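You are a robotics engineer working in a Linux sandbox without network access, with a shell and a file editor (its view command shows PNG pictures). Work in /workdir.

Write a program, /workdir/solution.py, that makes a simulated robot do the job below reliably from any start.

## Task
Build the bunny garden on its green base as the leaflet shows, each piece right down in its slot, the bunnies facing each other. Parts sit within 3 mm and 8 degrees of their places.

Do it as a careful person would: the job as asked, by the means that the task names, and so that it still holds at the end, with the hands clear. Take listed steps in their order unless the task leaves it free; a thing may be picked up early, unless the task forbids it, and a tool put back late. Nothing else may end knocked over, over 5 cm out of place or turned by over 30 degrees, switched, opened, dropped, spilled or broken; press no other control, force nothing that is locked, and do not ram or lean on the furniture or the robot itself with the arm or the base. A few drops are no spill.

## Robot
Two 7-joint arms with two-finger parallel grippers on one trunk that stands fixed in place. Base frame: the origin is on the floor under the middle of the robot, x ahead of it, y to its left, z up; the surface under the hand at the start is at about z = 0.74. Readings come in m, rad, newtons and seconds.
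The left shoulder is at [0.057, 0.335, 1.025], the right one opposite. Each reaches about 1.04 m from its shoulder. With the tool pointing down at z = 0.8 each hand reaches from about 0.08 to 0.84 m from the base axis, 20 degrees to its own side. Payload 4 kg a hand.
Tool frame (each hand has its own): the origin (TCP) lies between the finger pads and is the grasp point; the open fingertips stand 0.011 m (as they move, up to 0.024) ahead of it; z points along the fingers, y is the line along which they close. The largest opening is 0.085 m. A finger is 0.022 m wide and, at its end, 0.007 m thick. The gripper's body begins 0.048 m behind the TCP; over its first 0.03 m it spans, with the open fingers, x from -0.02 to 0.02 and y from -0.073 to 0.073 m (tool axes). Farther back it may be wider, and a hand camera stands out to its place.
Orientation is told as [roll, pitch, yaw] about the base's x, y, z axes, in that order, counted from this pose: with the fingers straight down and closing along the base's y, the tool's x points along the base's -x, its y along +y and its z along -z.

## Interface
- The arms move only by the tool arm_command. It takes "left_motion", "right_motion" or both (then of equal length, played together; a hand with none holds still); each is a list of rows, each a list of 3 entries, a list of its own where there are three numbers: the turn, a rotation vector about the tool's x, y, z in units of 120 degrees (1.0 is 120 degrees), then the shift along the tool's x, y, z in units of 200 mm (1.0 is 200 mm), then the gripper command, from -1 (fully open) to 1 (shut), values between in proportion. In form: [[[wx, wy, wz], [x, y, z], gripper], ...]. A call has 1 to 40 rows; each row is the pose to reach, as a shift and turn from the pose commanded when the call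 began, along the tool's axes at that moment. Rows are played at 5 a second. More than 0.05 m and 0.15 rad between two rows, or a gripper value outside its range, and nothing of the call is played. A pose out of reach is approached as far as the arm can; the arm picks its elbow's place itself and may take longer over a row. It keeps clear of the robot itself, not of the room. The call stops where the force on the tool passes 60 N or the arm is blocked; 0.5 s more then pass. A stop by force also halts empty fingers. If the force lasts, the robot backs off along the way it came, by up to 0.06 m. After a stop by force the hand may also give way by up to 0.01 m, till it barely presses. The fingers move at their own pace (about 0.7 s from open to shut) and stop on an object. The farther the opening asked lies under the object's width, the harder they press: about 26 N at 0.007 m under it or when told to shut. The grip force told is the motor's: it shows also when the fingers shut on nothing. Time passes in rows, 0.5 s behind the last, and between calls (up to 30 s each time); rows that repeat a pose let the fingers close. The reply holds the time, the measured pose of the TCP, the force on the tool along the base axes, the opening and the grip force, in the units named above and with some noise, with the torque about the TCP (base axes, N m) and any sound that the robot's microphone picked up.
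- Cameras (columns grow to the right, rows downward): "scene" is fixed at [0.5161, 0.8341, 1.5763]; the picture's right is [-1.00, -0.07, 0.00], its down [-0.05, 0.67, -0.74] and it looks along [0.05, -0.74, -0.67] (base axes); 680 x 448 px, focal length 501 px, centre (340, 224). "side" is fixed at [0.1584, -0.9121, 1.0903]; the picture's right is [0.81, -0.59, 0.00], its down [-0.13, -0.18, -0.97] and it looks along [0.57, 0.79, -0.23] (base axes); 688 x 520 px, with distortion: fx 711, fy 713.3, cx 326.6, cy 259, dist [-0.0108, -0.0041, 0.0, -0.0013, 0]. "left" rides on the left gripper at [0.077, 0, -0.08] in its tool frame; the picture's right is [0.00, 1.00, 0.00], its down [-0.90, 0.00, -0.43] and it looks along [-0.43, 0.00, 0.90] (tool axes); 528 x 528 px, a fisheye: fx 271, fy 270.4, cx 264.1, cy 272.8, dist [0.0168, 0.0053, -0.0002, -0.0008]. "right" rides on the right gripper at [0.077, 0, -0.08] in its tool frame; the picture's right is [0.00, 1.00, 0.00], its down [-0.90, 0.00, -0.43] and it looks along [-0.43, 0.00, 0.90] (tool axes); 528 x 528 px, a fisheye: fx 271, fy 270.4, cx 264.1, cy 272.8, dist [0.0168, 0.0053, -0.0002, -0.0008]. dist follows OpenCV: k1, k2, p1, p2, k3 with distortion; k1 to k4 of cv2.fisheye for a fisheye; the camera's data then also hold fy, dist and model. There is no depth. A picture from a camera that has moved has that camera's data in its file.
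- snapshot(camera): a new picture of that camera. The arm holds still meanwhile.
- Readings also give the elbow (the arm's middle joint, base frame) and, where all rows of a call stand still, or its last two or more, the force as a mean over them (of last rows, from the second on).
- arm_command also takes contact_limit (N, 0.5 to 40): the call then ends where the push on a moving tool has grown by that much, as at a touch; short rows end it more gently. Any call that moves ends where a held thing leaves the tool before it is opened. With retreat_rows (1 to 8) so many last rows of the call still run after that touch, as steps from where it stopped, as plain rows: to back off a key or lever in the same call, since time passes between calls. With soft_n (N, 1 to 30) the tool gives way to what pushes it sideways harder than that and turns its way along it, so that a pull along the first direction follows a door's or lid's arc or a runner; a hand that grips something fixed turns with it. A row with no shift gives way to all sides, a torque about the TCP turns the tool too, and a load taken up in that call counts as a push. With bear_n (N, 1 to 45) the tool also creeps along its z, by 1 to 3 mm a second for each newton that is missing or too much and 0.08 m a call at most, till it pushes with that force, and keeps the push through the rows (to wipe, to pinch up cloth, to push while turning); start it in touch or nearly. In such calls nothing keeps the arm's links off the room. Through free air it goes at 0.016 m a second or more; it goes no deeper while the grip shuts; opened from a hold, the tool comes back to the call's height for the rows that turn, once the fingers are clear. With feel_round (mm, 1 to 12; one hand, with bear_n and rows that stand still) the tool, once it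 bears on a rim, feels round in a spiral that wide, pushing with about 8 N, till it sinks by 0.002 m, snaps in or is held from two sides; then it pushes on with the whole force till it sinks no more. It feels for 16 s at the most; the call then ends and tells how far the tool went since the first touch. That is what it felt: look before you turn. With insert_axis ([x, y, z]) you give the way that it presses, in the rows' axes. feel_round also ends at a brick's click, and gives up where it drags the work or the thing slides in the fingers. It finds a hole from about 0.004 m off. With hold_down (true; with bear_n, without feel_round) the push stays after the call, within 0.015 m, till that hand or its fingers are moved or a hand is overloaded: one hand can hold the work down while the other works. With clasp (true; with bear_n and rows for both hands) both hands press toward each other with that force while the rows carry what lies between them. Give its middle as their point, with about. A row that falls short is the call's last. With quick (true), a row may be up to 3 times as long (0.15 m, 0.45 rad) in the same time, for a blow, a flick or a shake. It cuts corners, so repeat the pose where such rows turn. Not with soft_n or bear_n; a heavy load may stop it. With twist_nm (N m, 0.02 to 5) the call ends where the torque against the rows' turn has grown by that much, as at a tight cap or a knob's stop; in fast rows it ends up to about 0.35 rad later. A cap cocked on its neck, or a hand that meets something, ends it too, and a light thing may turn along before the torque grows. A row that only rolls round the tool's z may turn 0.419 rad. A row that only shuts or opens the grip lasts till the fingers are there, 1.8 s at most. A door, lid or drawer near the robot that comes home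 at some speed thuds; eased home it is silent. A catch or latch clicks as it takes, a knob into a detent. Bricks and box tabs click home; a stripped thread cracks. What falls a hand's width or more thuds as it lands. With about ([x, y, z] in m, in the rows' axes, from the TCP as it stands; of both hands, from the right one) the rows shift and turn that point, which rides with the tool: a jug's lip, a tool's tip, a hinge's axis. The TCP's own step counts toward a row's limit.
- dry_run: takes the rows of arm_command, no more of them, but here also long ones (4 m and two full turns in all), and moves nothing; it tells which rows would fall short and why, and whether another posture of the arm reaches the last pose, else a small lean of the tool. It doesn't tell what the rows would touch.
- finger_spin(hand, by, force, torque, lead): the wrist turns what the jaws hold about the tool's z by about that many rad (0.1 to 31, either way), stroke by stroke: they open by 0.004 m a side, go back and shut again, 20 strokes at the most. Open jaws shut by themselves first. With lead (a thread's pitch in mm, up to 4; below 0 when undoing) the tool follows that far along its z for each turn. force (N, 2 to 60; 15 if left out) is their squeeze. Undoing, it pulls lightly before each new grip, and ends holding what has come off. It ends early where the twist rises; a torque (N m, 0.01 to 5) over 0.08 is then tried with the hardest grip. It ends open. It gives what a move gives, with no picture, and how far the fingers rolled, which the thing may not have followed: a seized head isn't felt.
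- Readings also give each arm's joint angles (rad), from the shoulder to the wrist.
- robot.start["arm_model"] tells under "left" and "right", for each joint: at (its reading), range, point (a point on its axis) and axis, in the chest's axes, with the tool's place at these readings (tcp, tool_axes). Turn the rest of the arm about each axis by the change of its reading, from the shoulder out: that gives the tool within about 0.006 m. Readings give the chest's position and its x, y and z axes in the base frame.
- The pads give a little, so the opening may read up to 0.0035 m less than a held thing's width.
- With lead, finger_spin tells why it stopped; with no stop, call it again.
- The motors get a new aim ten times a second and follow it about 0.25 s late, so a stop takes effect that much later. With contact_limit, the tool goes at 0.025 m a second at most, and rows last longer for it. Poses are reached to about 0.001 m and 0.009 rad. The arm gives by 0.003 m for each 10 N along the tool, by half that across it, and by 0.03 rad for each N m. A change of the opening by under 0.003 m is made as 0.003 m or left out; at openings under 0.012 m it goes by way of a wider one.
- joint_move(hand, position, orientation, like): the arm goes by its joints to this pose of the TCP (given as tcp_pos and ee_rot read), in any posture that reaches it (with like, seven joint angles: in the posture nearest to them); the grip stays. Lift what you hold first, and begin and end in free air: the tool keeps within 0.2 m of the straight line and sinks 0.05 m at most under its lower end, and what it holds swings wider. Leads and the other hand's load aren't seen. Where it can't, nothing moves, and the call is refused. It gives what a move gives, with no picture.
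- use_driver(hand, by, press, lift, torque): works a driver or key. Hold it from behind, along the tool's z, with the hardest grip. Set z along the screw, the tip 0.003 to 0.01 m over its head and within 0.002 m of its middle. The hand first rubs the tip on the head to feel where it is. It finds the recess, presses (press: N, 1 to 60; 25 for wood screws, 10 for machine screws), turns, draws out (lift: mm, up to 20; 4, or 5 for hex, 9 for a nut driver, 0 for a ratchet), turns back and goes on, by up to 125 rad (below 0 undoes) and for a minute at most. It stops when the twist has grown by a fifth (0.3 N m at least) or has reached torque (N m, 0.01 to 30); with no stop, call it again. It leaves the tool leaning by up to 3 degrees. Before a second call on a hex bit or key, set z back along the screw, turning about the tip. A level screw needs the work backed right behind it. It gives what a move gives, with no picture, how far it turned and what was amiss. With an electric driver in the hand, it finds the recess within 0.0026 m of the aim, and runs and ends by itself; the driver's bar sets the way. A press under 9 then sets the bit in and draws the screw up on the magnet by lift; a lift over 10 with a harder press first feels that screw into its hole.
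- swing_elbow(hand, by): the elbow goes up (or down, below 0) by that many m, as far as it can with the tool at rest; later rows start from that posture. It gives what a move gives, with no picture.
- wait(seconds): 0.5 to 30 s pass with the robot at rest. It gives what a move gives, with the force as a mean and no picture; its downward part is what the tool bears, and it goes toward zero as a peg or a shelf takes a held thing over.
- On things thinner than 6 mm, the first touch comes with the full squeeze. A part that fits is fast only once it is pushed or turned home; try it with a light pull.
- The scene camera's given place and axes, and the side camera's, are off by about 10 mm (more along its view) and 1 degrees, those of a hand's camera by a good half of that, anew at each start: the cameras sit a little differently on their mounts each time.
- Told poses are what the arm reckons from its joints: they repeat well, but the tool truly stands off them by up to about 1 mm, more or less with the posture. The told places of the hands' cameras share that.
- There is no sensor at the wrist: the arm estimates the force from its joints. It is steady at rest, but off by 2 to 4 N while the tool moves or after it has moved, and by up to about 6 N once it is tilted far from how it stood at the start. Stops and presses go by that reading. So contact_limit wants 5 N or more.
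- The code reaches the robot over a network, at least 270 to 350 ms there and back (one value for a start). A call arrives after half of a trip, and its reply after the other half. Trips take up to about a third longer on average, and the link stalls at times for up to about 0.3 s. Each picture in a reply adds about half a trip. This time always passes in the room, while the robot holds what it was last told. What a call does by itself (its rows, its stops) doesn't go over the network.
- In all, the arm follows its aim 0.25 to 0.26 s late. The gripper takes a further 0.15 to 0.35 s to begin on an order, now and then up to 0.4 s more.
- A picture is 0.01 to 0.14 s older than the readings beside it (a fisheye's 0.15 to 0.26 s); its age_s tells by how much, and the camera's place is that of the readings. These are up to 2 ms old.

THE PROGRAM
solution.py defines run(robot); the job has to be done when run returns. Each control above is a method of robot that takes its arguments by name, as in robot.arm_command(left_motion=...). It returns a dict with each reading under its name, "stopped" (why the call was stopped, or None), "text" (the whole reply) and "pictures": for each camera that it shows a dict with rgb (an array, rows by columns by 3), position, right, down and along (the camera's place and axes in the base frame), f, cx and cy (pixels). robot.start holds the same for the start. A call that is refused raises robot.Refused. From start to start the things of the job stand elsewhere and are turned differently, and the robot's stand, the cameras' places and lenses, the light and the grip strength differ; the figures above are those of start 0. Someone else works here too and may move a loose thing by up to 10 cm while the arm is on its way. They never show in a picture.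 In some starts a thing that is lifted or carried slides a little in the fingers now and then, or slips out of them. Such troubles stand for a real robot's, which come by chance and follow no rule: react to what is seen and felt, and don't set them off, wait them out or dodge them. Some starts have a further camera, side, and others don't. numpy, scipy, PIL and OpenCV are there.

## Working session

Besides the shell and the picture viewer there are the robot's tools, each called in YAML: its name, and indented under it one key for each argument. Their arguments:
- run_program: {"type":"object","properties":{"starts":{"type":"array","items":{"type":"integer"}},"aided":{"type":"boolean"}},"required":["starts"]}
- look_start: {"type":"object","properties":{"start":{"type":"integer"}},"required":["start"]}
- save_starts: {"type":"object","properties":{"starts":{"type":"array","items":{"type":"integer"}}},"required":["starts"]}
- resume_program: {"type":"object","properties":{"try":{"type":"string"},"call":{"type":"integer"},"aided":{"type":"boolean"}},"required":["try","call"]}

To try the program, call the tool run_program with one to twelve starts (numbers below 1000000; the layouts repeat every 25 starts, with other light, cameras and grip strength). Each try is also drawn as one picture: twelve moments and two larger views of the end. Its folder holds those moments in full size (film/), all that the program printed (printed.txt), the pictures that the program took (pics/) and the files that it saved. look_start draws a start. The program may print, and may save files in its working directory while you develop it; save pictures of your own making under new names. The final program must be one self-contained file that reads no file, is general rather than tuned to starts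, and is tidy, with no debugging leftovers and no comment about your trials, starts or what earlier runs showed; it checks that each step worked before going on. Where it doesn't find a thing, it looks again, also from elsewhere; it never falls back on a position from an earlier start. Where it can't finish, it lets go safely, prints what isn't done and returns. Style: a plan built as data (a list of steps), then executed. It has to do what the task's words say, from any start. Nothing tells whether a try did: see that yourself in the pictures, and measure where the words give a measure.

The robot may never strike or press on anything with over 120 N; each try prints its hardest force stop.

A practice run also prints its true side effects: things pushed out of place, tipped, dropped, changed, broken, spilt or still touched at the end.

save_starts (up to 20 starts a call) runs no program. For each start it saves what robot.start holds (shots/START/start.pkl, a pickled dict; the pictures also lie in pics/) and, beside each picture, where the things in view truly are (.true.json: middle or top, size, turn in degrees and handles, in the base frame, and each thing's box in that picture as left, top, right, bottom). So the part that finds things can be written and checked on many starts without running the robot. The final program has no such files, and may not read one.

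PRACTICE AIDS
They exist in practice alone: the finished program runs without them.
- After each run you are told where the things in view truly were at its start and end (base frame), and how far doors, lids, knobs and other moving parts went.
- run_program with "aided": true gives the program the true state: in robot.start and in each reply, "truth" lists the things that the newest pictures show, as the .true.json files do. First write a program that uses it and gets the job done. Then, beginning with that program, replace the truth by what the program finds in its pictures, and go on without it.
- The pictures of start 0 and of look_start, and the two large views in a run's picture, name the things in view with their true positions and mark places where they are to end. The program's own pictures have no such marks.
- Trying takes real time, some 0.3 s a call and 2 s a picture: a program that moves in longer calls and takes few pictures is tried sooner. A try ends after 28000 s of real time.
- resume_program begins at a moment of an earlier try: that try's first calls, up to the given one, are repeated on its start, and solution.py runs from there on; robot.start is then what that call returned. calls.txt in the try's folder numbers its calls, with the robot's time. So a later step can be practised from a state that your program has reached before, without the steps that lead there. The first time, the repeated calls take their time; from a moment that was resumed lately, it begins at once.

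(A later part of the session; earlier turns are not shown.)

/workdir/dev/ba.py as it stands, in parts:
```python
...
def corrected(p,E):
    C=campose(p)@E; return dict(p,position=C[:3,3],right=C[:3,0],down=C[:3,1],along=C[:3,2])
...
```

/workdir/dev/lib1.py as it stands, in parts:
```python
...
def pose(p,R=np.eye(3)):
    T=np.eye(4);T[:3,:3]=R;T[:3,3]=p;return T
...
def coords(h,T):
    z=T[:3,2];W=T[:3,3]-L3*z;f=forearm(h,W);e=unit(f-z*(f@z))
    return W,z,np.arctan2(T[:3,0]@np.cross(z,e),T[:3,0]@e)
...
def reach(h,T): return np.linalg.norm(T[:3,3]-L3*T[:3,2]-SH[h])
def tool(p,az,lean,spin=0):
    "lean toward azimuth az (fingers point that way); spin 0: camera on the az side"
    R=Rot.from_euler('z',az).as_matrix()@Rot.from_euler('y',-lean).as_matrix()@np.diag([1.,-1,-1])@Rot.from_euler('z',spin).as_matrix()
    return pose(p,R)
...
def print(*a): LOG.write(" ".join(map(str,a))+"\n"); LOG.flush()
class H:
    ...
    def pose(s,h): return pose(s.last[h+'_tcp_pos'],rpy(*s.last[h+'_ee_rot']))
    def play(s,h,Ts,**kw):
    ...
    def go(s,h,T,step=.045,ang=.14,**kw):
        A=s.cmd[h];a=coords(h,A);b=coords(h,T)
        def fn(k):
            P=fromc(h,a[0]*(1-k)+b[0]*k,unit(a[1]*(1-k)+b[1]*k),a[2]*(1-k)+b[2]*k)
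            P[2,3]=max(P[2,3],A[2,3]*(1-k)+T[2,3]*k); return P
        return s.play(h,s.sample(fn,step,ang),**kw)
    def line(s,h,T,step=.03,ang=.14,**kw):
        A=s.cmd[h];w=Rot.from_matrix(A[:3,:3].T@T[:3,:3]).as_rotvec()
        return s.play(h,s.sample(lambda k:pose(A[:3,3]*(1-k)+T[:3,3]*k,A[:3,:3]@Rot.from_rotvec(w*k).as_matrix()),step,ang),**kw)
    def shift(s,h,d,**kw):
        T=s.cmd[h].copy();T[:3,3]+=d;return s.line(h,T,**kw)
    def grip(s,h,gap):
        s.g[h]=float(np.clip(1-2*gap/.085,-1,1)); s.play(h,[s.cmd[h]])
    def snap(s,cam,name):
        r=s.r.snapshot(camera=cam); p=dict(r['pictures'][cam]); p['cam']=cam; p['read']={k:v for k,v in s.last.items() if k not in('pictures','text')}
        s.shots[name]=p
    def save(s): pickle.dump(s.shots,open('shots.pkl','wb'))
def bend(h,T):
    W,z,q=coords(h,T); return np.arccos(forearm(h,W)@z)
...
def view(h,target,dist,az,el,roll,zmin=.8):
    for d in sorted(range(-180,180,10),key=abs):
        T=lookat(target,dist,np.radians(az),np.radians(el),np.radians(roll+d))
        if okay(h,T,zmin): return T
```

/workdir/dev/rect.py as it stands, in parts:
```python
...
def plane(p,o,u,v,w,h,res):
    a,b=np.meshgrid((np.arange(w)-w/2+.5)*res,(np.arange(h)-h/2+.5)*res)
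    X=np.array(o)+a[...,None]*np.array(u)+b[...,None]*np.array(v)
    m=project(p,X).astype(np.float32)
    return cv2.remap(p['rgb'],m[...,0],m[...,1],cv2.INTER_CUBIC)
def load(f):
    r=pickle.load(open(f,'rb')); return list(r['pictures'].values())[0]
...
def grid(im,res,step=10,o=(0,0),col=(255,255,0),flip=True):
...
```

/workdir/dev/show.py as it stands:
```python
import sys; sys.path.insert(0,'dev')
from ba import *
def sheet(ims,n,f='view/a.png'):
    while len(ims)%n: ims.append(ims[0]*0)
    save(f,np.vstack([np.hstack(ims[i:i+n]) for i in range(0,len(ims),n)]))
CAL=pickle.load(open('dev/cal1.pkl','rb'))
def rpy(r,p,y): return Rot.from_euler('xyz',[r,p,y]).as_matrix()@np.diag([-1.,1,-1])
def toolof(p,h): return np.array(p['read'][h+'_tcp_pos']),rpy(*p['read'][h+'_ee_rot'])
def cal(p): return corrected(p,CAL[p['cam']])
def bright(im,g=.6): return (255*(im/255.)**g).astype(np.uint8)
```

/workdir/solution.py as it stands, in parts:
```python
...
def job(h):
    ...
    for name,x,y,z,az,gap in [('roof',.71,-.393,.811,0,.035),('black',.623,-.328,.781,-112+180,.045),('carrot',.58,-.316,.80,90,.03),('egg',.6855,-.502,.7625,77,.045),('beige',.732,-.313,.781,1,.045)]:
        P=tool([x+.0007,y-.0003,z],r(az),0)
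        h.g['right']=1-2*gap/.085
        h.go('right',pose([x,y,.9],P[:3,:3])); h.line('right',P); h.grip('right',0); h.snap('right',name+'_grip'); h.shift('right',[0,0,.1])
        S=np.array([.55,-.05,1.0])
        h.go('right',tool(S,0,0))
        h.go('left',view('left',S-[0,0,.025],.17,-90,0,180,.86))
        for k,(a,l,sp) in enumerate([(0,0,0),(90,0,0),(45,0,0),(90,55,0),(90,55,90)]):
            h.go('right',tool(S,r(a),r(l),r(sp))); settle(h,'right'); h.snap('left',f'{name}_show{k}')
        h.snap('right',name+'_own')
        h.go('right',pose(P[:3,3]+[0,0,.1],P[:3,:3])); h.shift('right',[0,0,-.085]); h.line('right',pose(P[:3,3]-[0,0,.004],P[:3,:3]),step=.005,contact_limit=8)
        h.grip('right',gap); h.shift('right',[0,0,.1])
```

View /workdir/view/a.png

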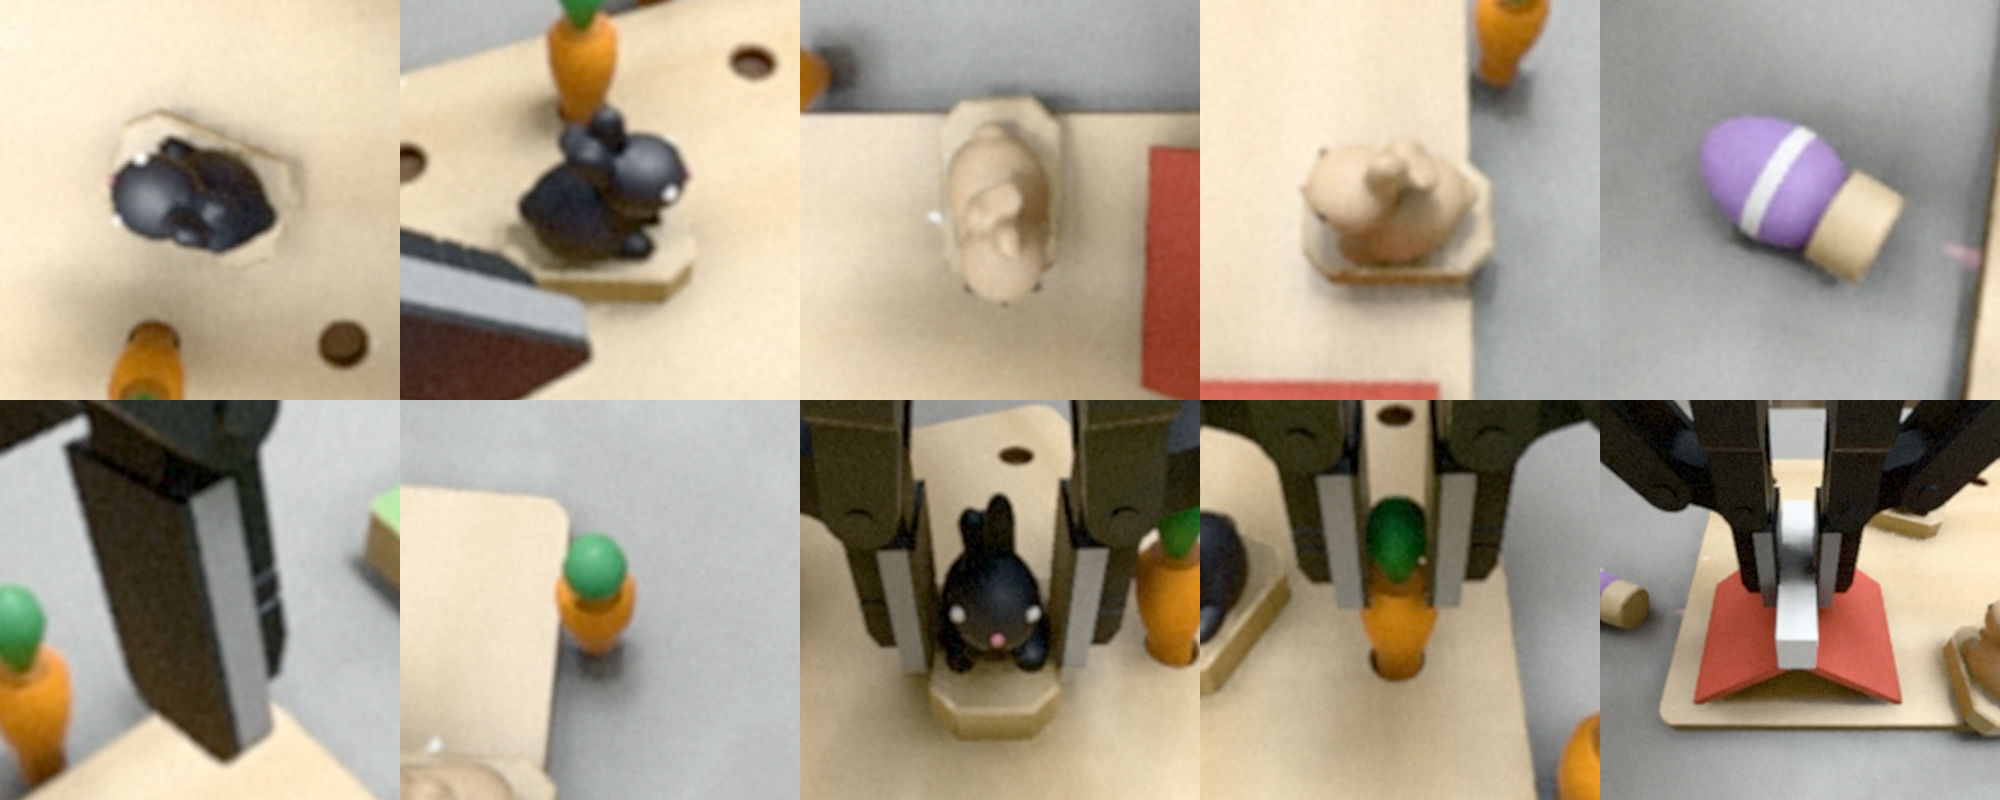

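```bash
cd /workdir
cat dev/lib1.py > solution.py; cat >> solution.py <<'E'
def run(robot):
    h=H(robot)
    try: job(h)
    finally: h.save()
r=np.radians
BY=r(-94.85)
def B(x,y,z): return np.array([.6347+(x*np.cos(BY)-y*np.sin(BY))/1000,-.0603+(x*np.sin(BY)+y*np.cos(BY))/1000,z])
def settle(h,hand): h.play(hand,[h.cmd[hand]]*2)
def put(h,hand,name,p,R,gap):
    "p: TCP with the piece's foot on the base's top"
    print('PUT',name,p)
    h.go(hand,pose(p+[0,0,.07],R)); h.line(hand,pose(p+[0,0,.008],R)); settle(h,hand); h.snap(hand,name+'_over')
    h.line(hand,pose(p-[0,0,.02],R),step=.003,contact_limit=6); h.snap(hand,name+'_in'); h.grip(hand,gap); h.shift(hand,[0,0,.07]); h.snap(hand,name+'_done')
def job(h):
    h.go('left',tool([.5,.3,1.02],0,0))
    h.go('right',tool([.5,-.25,1.0],r(45),0))
    S=np.array([.55,.05,1.0])
    h.go('right',view('right',S-[0,0,.035],.19,90,0,180,.86))
    P=tool([.5857,.2777,.80],r(-90),0); h.g['left']=1-2*.02/.085
    h.go('left',pose([.585,.278,.9],P[:3,:3])); h.line('left',P); h.grip('left',0); h.shift('left',[0,0,.1])
    h.go('left',tool(S,0,0)); settle(h,'left'); h.snap('right','fence_show'); h.snap('left','fence_own')
    h.go('right',tool([.55,-.35,1.0],0,0))
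    put(h,'left','fence',B(-116,11,.818),tool(S,BY+r(90),0)[:3,:3],.014)
    h.go('left',tool([.5,.3,1.02],0,0))
    S=np.array([.55,-.05,1.0])
    h.go('left',view('left',S-[0,0,.02],.17,-90,0,180,.86))
    for name,x,y,z,az,gap in [('carrot',.58,-.316,.788,90,.028),('black',.623,-.328,.774,-22,.06),('beige',.732,-.313,.777,1,.045)]:
        P=tool([x+.0007,y-.0003,z],r(az),0)
        h.g['right']=1-2*gap/.085
        h.go('right',pose([x,y,.9],P[:3,:3])); h.line('right',P); h.grip('right',0); h.snap('right',name+'_grip'); h.shift('right',[0,0,.1])
        for k,(a,l,sp) in enumerate([(0,0,0),(90,0,0)]+([(-90,0,0),(90,60,-180)] if name=='black' else [])):
            T=tool(S,r(a),r(l),r(sp))
            if l: T=tool(S,r(90),r(-35),0)
            h.go('right',T); settle(h,'right'); h.snap('left',f'{name}_show{k}')
        h.snap('right',name+'_own')
        if name=='carrot': put(h,'right',name,B(9,-65,.788+.017),tool(S,BY+r(90),0)[:3,:3],.026)
        if name=='beige': put(h,'right',name,B(68,-55,.777+.011),tool(S,BY+r(180),0)[:3,:3],.036)
        if name=='black':
            h.go('right',pose(P[:3,3]+[0,0,.1],P[:3,:3])); h.shift('right',[0,0,-.085]); h.line('right',pose(P[:3,3]-[0,0,.004],P[:3,:3]),step=.005,contact_limit=8)
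            h.grip('right',gap); h.shift('right',[0,0,.1])
E
python3 -c "
import sys; sys.path.insert(0,'dev')
from show import *
S=pickle.load(open('runs/005_start1/shots.pkl','rb'))
def v(n,ax):
    p=S[n]; t,R=toolof(p,'right'); c=cal(p); o=t-R[:,2]*.09
    return grid(bright(plane(c,o,R[:,ax],R[:,2],500,620,.0004),.5),.4,20,(0,-90),flip=False)
sheet([v('g0_85',1),v('g0_40',1),v('g0_10',1),v('g90_10',0)],4)
"
```

```text
(no output)
```

View /workdir/view/a.png

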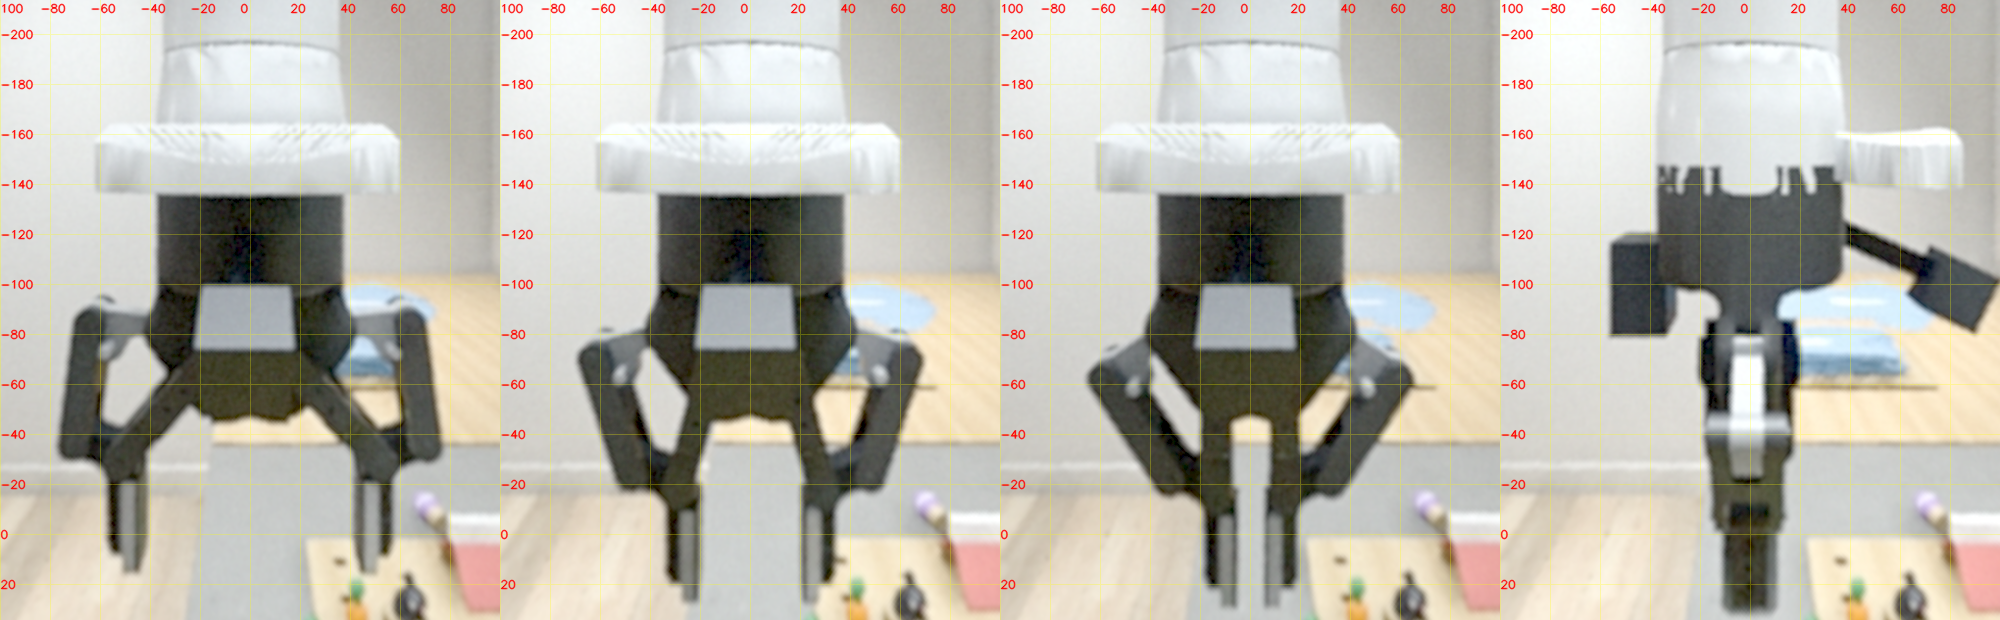

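run_program:
  starts: [1]

```text
start 1: the program ran to its end; ended at 157 s after 88 calls; force stops 0; side effects: none; picture: runs/007_start1/film.png
truly, at the start (base frame, m): garden base middle [0.634, -0.06, 0.75], turned -95.0 degrees; picket fence middle [0.585, 0.278, 0.771], turned -90.0 degrees; picket fence middle [0.629, 0.278, 0.771], turned -90.0 degrees; picket fence middle [0.673, 0.278, 0.771], turned -90.0 degrees; picket fence middle [0.717, 0.278, 0.771], turned -90.0 degrees; hutch door wall middle [0.585, 0.144, 0.782], turned -90.0 degrees; hutch window wall middle [0.629, 0.144, 0.782], turned -90.0 degrees; hutch roof middle [0.71, -0.393, 0.776], turned -90.0 degrees; green tree half middle [0.673, 0.144, 0.799], turned -90.0 degrees; pink tree half middle [0.717, 0.144, 0.799], turned -90.0 degrees; wooden carrot middle [0.541, -0.279, 0.769], turned 55.0 degrees; wooden carrot middle [0.58, -0.316, 0.772], turned -90.0 degrees; wooden carrot middle [0.543, -0.236, 0.769], turned 121.0 degrees; wooden carrot middle [0.759, -0.264, 0.769], turned -19.0 degrees; black garden bunny middle [0.623, -0.328, 0.775], turned -112.0 degrees; beige garden bunny middle [0.732, -0.313, 0.775], turned 1.0 degrees
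truly, at the end (base frame, m): garden base middle [0.634, -0.06, 0.75], turned -95.0 degrees; picket fence middle [0.656, 0.054, 0.779], turned -5.0 degrees; picket fence middle [0.629, 0.278, 0.771], turned -90.0 degrees; picket fence middle [0.673, 0.278, 0.771], turned -90.0 degrees; picket fence middle [0.717, 0.278, 0.771], turned -90.0 degrees; hutch door wall middle [0.585, 0.144, 0.782], turned -90.0 degrees; hutch window wall middle [0.629, 0.144, 0.782], turned -90.0 degrees; hutch roof middle [0.71, -0.393, 0.776], turned -90.0 degrees; green tree half middle [0.673, 0.144, 0.799], turned -90.0 degrees; pink tree half middle [0.717, 0.144, 0.799], turned -90.0 degrees; wooden carrot middle [0.541, -0.279, 0.769], turned 55.0 degrees; wooden carrot middle [0.569, -0.063, 0.78], turned 175.0 degrees; wooden carrot middle [0.543, -0.236, 0.769], turned 121.0 degrees; wooden carrot middle [0.759, -0.264, 0.769], turned -19.0 degrees; black garden bunny middle [0.624, -0.327, 0.775], turned -112.0 degrees; beige garden bunny middle [0.574, -0.123, 0.776], turned 85.0 degrees
```

```bash
cd /workdir
grep -A7 PUT runs/007_start1/log.txt | sed 's/\["[a-z]* joints.*//; s/real.*//; s/reach.*F/F/; s/stopped in.*changed/ STOP/' | cut -c1-120 | grep -v "^--" | awk 'NR%8==1||NR%8==5||NR%8==6'; python3 -c "
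import sys; sys.path.insert(0,'dev')
from show import *
S=pickle.load(open('runs/007_start1/shots.pkl','rb'))
def v(n,sz=(480,450),res=.00015,zc=.012):
    p=S[n]; t,R=toolof(p,'right'); c=cal(p); o=t+R[:,2]*zc
    return grid(bright(plane(c,o,[-1,0,0],[0,0,-1],sz[0],sz[1],res),.5),res*1000,10,(0,zc*1000),flip=False)
p=S['fence_show']; t,R=toolof(p,'left'); o=t+R[:,2]*.03+np.array([0,-.003,0])
f=grid(bright(plane(cal(p),o,R[:,0],R[:,2],960,450,.00015),1.3),.15,10,(0,30),flip=False)
sheet([f[:,:480],f[:,480:],v('carrot_show0',zc=.017),v('carrot_show1',zc=.017)]+[v(f'black_show{k}',zc=0.002) for k in (0,1,2)]+[v('beige_show1',zc=0.002)],4)
"
```

```text
PUT fence [0.65546811 0.05435464 0.818     ]
left 10 [0.655 0.054 0.798] err [ 0.6 -0.1  9.9] [-0.    -0.003  0.002] F [2.1, 0.7, 0.5] gap 0.006  STOP by as much as 
left 1 [0.656 0.054 0.808] err [0. 0. 0.] [0. 0. 0.] F [2.3, 0.6, 0.2] gap 0.014 None t 42.8 
PUT carrot [ 0.56917181 -0.06377219  0.805     ]
right 10 [ 0.569 -0.064  0.785] err [ 0.7 -0.  17.4] [-0.    -0.002 -0.002] F [0.0, -1.7, -1.2] gap 0.0172  STOP by as m
right 1 [ 0.57  -0.064  0.802] err [1.3 0.  0.1] [-0.    -0.001 -0.   ] F [0.6, -1.2, -1.7] gap 0.0256 None t 81.4 
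PUT beige [ 0.57414771 -0.12340642  0.788     ]
right 10 [ 0.574 -0.123  0.768] err [-0.2  0.4 15.6] [-0.005  0.    -0.001] F [0.2, -0.8, -1.1] gap 0.0279  STOP by as m
right 1 [ 0.574 -0.123  0.784] err [ 0.2 -0.9  0.1] [0.    0.002 0.001] F [0.7, -0.4, -1.8] gap 0.036 None t 154.9 
```

View /workdir/view/a.png

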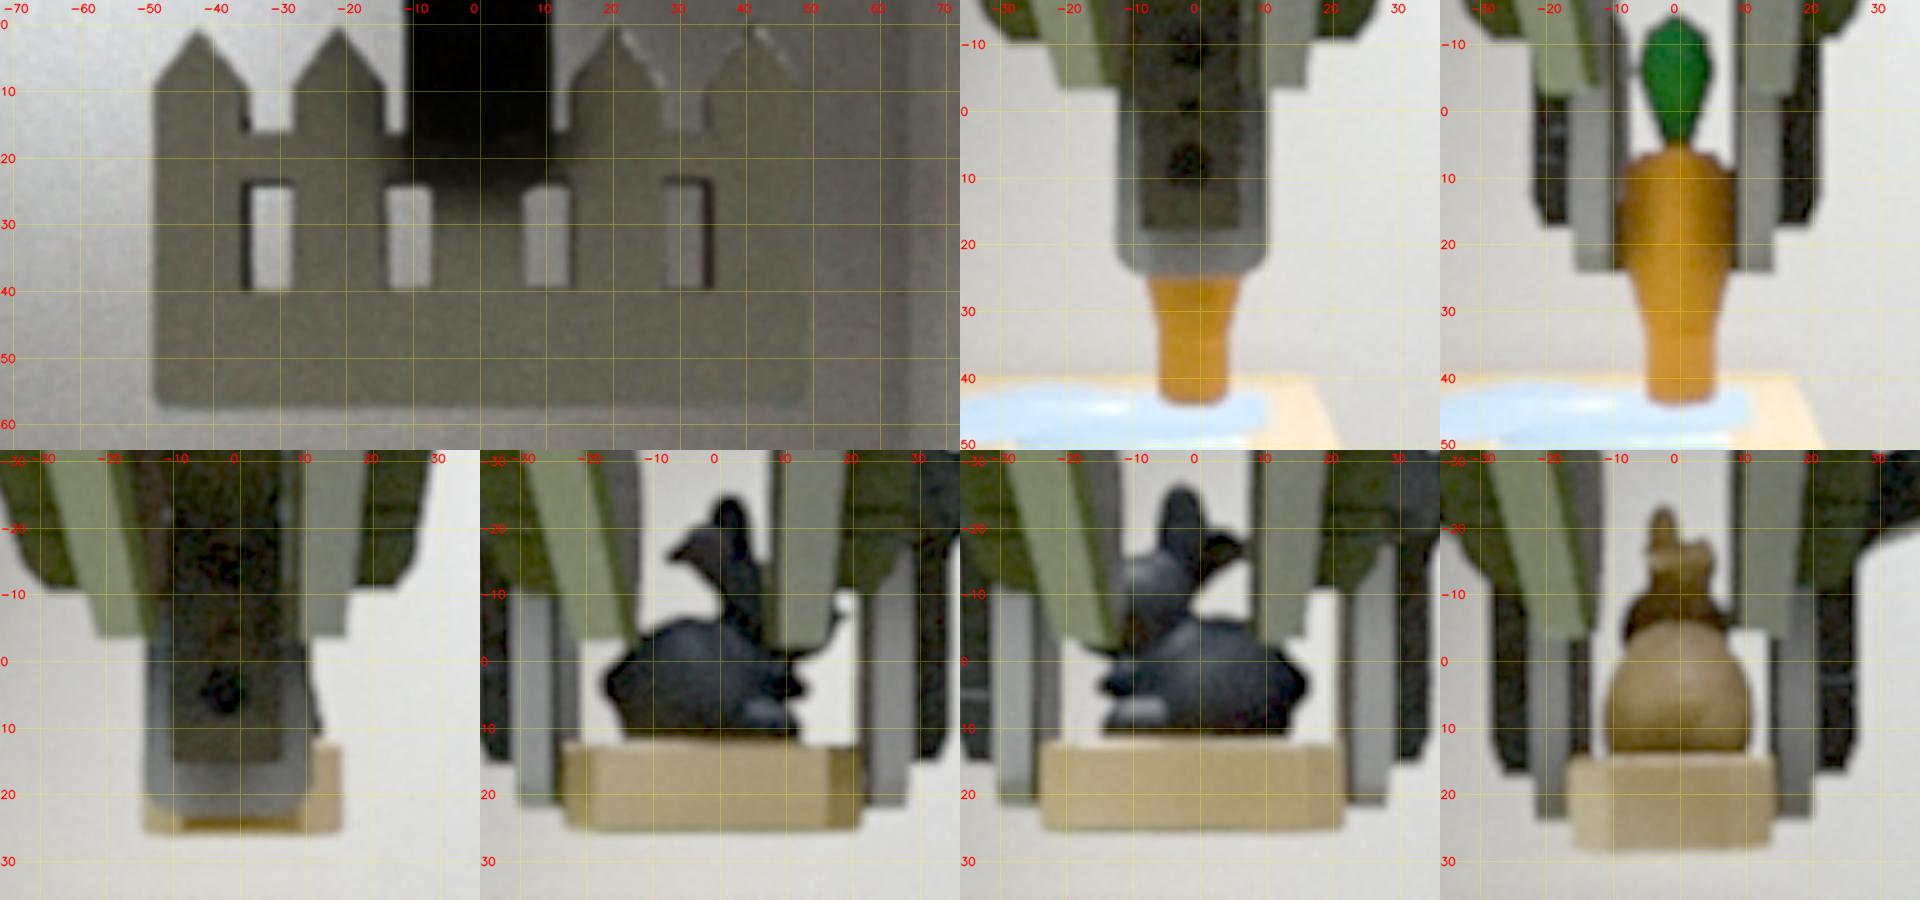

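```bash
cd /workdir
cat dev/lib1.py > solution.py; cat >> solution.py <<'E'
r=np.radians
def run(robot):
    h=H(robot)
    try: job(h)
    finally: h.save()
VIEWS=[((.62,.44,.96),0,15,0),((.54,.27,.96),0,22,0),((.64,.17,.96),-15,15,60),((.62,.06,.92),-30,12,90),((.57,-.02,.92),-30,15,0),((.60,.02,.92),-30,12,-90),((.62,.27,.97),0,15,-70)]
def mirrored(hand,v):
    s=1 if hand=='left' else -1
    (x,y,z),a,l,sp=v
    return tool([x,s*y,z],s*r(a),r(l),s*r(sp))
def job(h):
    h.go('left',tool([.42,.47,1.03],0,0))
    for hand in ('right','left'):
        for k,v in enumerate(VIEWS):
            h.go(hand,mirrored(hand,v)); h.snap(hand,f'{hand}{k}')
        if hand=='right': h.go('right',tool([.42,-.47,1.03],0,0))
E
python3 - <<'E'
import os; os.chdir('/tmp')
import builtins
exec(open('/workdir/solution.py').read())
np.set_printoptions(precision=3,suppress=True)
def pr(h,T): builtins.print(T[:3,3]+T[:3,:3]@[.078,0,-.079],T[:3,:3]@[-.43,0,.9],round(float(reach(h,T)),3),round(float(bend(h,T)),2),round(float(coords(h,T)[2]),2))
for v in VIEWS: pr('left',mirrored('left',v))
E
```

```text
[0.675 0.44  1.056] [-0.182  0.    -0.981] 0.545 0.92 -0.07
[0.583 0.27  1.062] [-0.062  0.    -0.996] 0.431 0.7 -0.75
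[0.639 0.1   1.046] [ 0.121  0.353 -0.925] 0.572 0.98 0.73
[0.567 0.001 0.997] [ 0.377  0.279 -0.88 ] 0.592 1.0 1.38
[ 0.618 -0.047  1.016] [-0.158  0.091 -0.981] 0.573 0.92 -0.42
[0.625 0.096 0.997] [-0.053 -0.466 -0.88 ] 0.592 1.0 -1.85
[0.625 0.343 1.053] [ 0.091 -0.404 -0.907] 0.542 0.96 -1.7
```

run_program:
  starts: [2,3,5]

```text
start 2: the program ran to its end; ended at 55 s after 30 calls; force stops 0; side effects: none; picture: runs/008_start2/film.png
truly, at the start (base frame, m): garden base middle [0.678, -0.004, 0.75], turned -95.0 degrees; picket fence middle [0.575, 0.348, 0.771], turned -90.0 degrees; picket fence middle [0.619, 0.348, 0.771], turned -90.0 degrees; picket fence middle [0.663, 0.348, 0.771], turned -90.0 degrees; picket fence middle [0.707, 0.347, 0.771], turned -90.0 degrees; hutch door wall middle [0.574, 0.214, 0.782], turned -90.0 degrees; hutch window wall middle [0.618, 0.214, 0.782], turned -90.0 degrees; hutch roof middle [0.707, -0.327, 0.771], turned -33.0 degrees; green tree half middle [0.662, 0.213, 0.799], turned -90.0 degrees; pink tree half middle [0.706, 0.213, 0.799], turned -90.0 degrees; wooden carrot middle [0.513, -0.161, 0.769], turned 4.0 degrees; wooden carrot middle [0.607, -0.396, 0.769], turned -123.0 degrees; wooden carrot middle [0.545, -0.298, 0.772], turned -93.0 degrees; wooden carrot middle [0.704, -0.402, 0.769], turned 84.0 degrees; black garden bunny middle [0.581, -0.133, 0.763], turned 166.0 degrees; beige garden bunny middle [0.653, -0.188, 0.775], turned 132.0 degrees
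truly, at the end (base frame, m): garden base middle [0.678, -0.004, 0.75], turned -95.0 degrees; picket fence middle [0.575, 0.348, 0.771], turned -90.0 degrees; picket fence middle [0.619, 0.348, 0.771], turned -90.0 degrees; picket fence middle [0.663, 0.348, 0.771], turned -90.0 degrees; picket fence middle [0.707, 0.347, 0.771], turned -90.0 degrees; hutch door wall middle [0.574, 0.214, 0.782], turned -90.0 degrees; hutch window wall middle [0.618, 0.214, 0.782], turned -90.0 degrees; hutch roof middle [0.707, -0.327, 0.771], turned -33.0 degrees; green tree half middle [0.662, 0.213, 0.799], turned -90.0 degrees; pink tree half middle [0.706, 0.213, 0.799], turned -90.0 degrees; wooden carrot middle [0.513, -0.161, 0.769], turned 4.0 degrees; wooden carrot middle [0.607, -0.396, 0.769], turned -123.0 degrees; wooden carrot middle [0.545, -0.298, 0.772], turned -93.0 degrees; wooden carrot middle [0.704, -0.402, 0.769], turned 84.0 degrees; black garden bunny middle [0.581, -0.133, 0.763], turned 166.0 degrees; beige garden bunny middle [0.653, -0.188, 0.775], turned 132.0 degrees

start 3: the program ran to its end; ended at 56 s after 30 calls; force stops 0; side effects: none; picture: runs/008_start3/film.png
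truly, at the start (base frame, m): garden base middle [0.677, 0.001, 0.75], turned -85.0 degrees; picket fence middle [0.575, 0.339, 0.771], turned -87.0 degrees; picket fence middle [0.619, 0.341, 0.771], turned -87.0 degrees; picket fence middle [0.663, 0.343, 0.771], turned -87.0 degrees; picket fence middle [0.707, 0.345, 0.771], turned -87.0 degrees; hutch door wall middle [0.582, 0.205, 0.782], turned -87.0 degrees; hutch window wall middle [0.626, 0.207, 0.782], turned -87.0 degrees; hutch roof middle [0.776, -0.334, 0.771], turned 153.0 degrees; green tree half middle [0.67, 0.209, 0.799], turned -87.0 degrees; pink tree half middle [0.714, 0.211, 0.799], turned -87.0 degrees; wooden carrot middle [0.536, -0.423, 0.749], turned 46.0 degrees; wooden carrot middle [0.562, -0.166, 0.769], turned -33.0 degrees; wooden carrot middle [0.568, -0.254, 0.769], turned 52.0 degrees; wooden carrot middle [0.682, -0.151, 0.769], turned -81.0 degrees; black garden bunny middle [0.634, -0.23, 0.775], turned -168.0 degrees; beige garden bunny middle [0.702, -0.239, 0.775], turned -117.0 degrees
truly, at the end (base frame, m): garden base middle [0.677, 0.001, 0.75], turned -85.0 degrees; picket fence middle [0.575, 0.339, 0.771], turned -87.0 degrees; picket fence middle [0.619, 0.341, 0.771], turned -87.0 degrees; picket fence middle [0.663, 0.343, 0.771], turned -87.0 degrees; picket fence middle [0.707, 0.345, 0.771], turned -87.0 degrees; hutch door wall middle [0.582, 0.205, 0.782], turned -87.0 degrees; hutch window wall middle [0.626, 0.207, 0.782], turned -87.0 degrees; hutch roof middle [0.776, -0.334, 0.771], turned 153.0 degrees; green tree half middle [0.67, 0.209, 0.799], turned -87.0 degrees; pink tree half middle [0.714, 0.211, 0.799], turned -87.0 degrees; wooden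 carrot middle [0.536, -0.423, 0.749], turned 46.0 degrees; wooden carrot middle [0.562, -0.166, 0.769], turned -33.0 degrees; wooden carrot middle [0.568, -0.254, 0.769], turned 52.0 degrees; wooden carrot middle [0.682, -0.151, 0.769], turned -81.0 degrees; black garden bunny middle [0.634, -0.23, 0.775], turned -168.0 degrees; beige garden bunny middle [0.702, -0.239, 0.775], turned -117.0 degrees

start 5: the program ran to its end; ended at 58 s after 30 calls; force stops 0; side effects: none; picture: runs/008_start5/film.png
truly, at the start (base frame, m): garden base middle [0.649, -0.024, 0.75], turned -175.0 degrees; picket fence middle [0.637, 0.347, 0.771], turned -92.0 degrees; picket fence middle [0.681, 0.346, 0.771], turned -92.0 degrees; picket fence middle [0.725, 0.344, 0.771], turned -92.0 degrees; picket fence middle [0.769, 0.343, 0.771], turned -92.0 degrees; hutch door wall middle [0.632, 0.213, 0.782], turned -92.0 degrees; hutch window wall middle [0.676, 0.212, 0.782], turned -92.0 degrees; hutch roof middle [0.739, -0.332, 0.776], turned -91.0 degrees; green tree half middle [0.72, 0.21, 0.799], turned -92.0 degrees; pink tree half middle [0.764, 0.209, 0.799], turned -92.0 degrees; wooden carrot middle [0.726, -0.157, 0.769], turned -164.0 degrees; wooden carrot middle [0.572, -0.274, 0.769], turned 15.0 degrees; wooden carrot middle [0.795, -0.211, 0.769], turned 81.0 degrees; wooden carrot middle [0.574, -0.187, 0.769], turned -168.0 degrees; black garden bunny middle [0.664, -0.188, 0.775], turned -62.0 degrees; beige garden bunny middle [0.721, -0.253, 0.775], turned 25.0 degrees
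truly, at the end (base frame, m): garden base middle [0.649, -0.024, 0.75], turned -175.0 degrees; picket fence middle [0.637, 0.347, 0.771], turned -92.0 degrees; picket fence middle [0.681, 0.346, 0.771], turned -92.0 degrees; picket fence middle [0.725, 0.344, 0.771], turned -92.0 degrees; picket fence middle [0.769, 0.343, 0.771], turned -92.0 degrees; hutch door wall middle [0.632, 0.213, 0.782], turned -92.0 degrees; hutch window wall middle [0.676, 0.212, 0.782], turned -92.0 degrees; hutch roof middle [0.739, -0.332, 0.776], turned -91.0 degrees; green tree half middle [0.72, 0.21, 0.799], turned -92.0 degrees; pink tree half middle [0.764, 0.209, 0.799], turned -92.0 degrees; wooden carrot middle [0.726, -0.157, 0.769], turned -164.0 degrees; wooden carrot middle [0.572, -0.274, 0.769], turned 15.0 degrees; wooden carrot middle [0.795, -0.211, 0.769], turned 81.0 degrees; wooden carrot middle [0.574, -0.187, 0.769], turned -168.0 degrees; black garden bunny middle [0.664, -0.188, 0.775], turned -62.0 degrees; beige garden bunny middle [0.721, -0.253, 0.775], turned 25.0 degrees
```

```bash
ls /workdir/runs
```

```text
002_start1
004_start1
005_start1
006_start1
007_start1
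008_start2
008_start3
008_start5
```

```bash
cd /workdir
python3 -c "
import sys; sys.path.insert(0,'dev')
from show import *
S=pickle.load(open('runs/006_start1/shots.pkl','rb')); T=pickle.load(open('runs/008_start5/shots.pkl','rb'));U=pickle.load(open('runs/008_start2/shots.pkl','rb'))
a=grid(plane(cal(S['green_own']),[.651,.211,.749],[0,-1,0],[-1,0,0],640,528,.0005),.5,20)
p=corrected(load('runs/004_start1/tray1.pkl'),CAL['right'])
b=grid(plane(p,[.66,-.36,.749],[0,-1,0],[-1,0,0],520,528,.0005),.5,20)
c=grid(plane(cal(S['green_own']),[.695,.144,.760],[0,-1,0],[-1,0,0],424,528,.00025),.25,20)
save('view/a.png',np.vstack([np.hstack([a,b,c]),np.hstack([T['right6']['rgb'],T['left2']['rgb'],U['right2']['rgb']])]))
"
```

```text
(no output)
```

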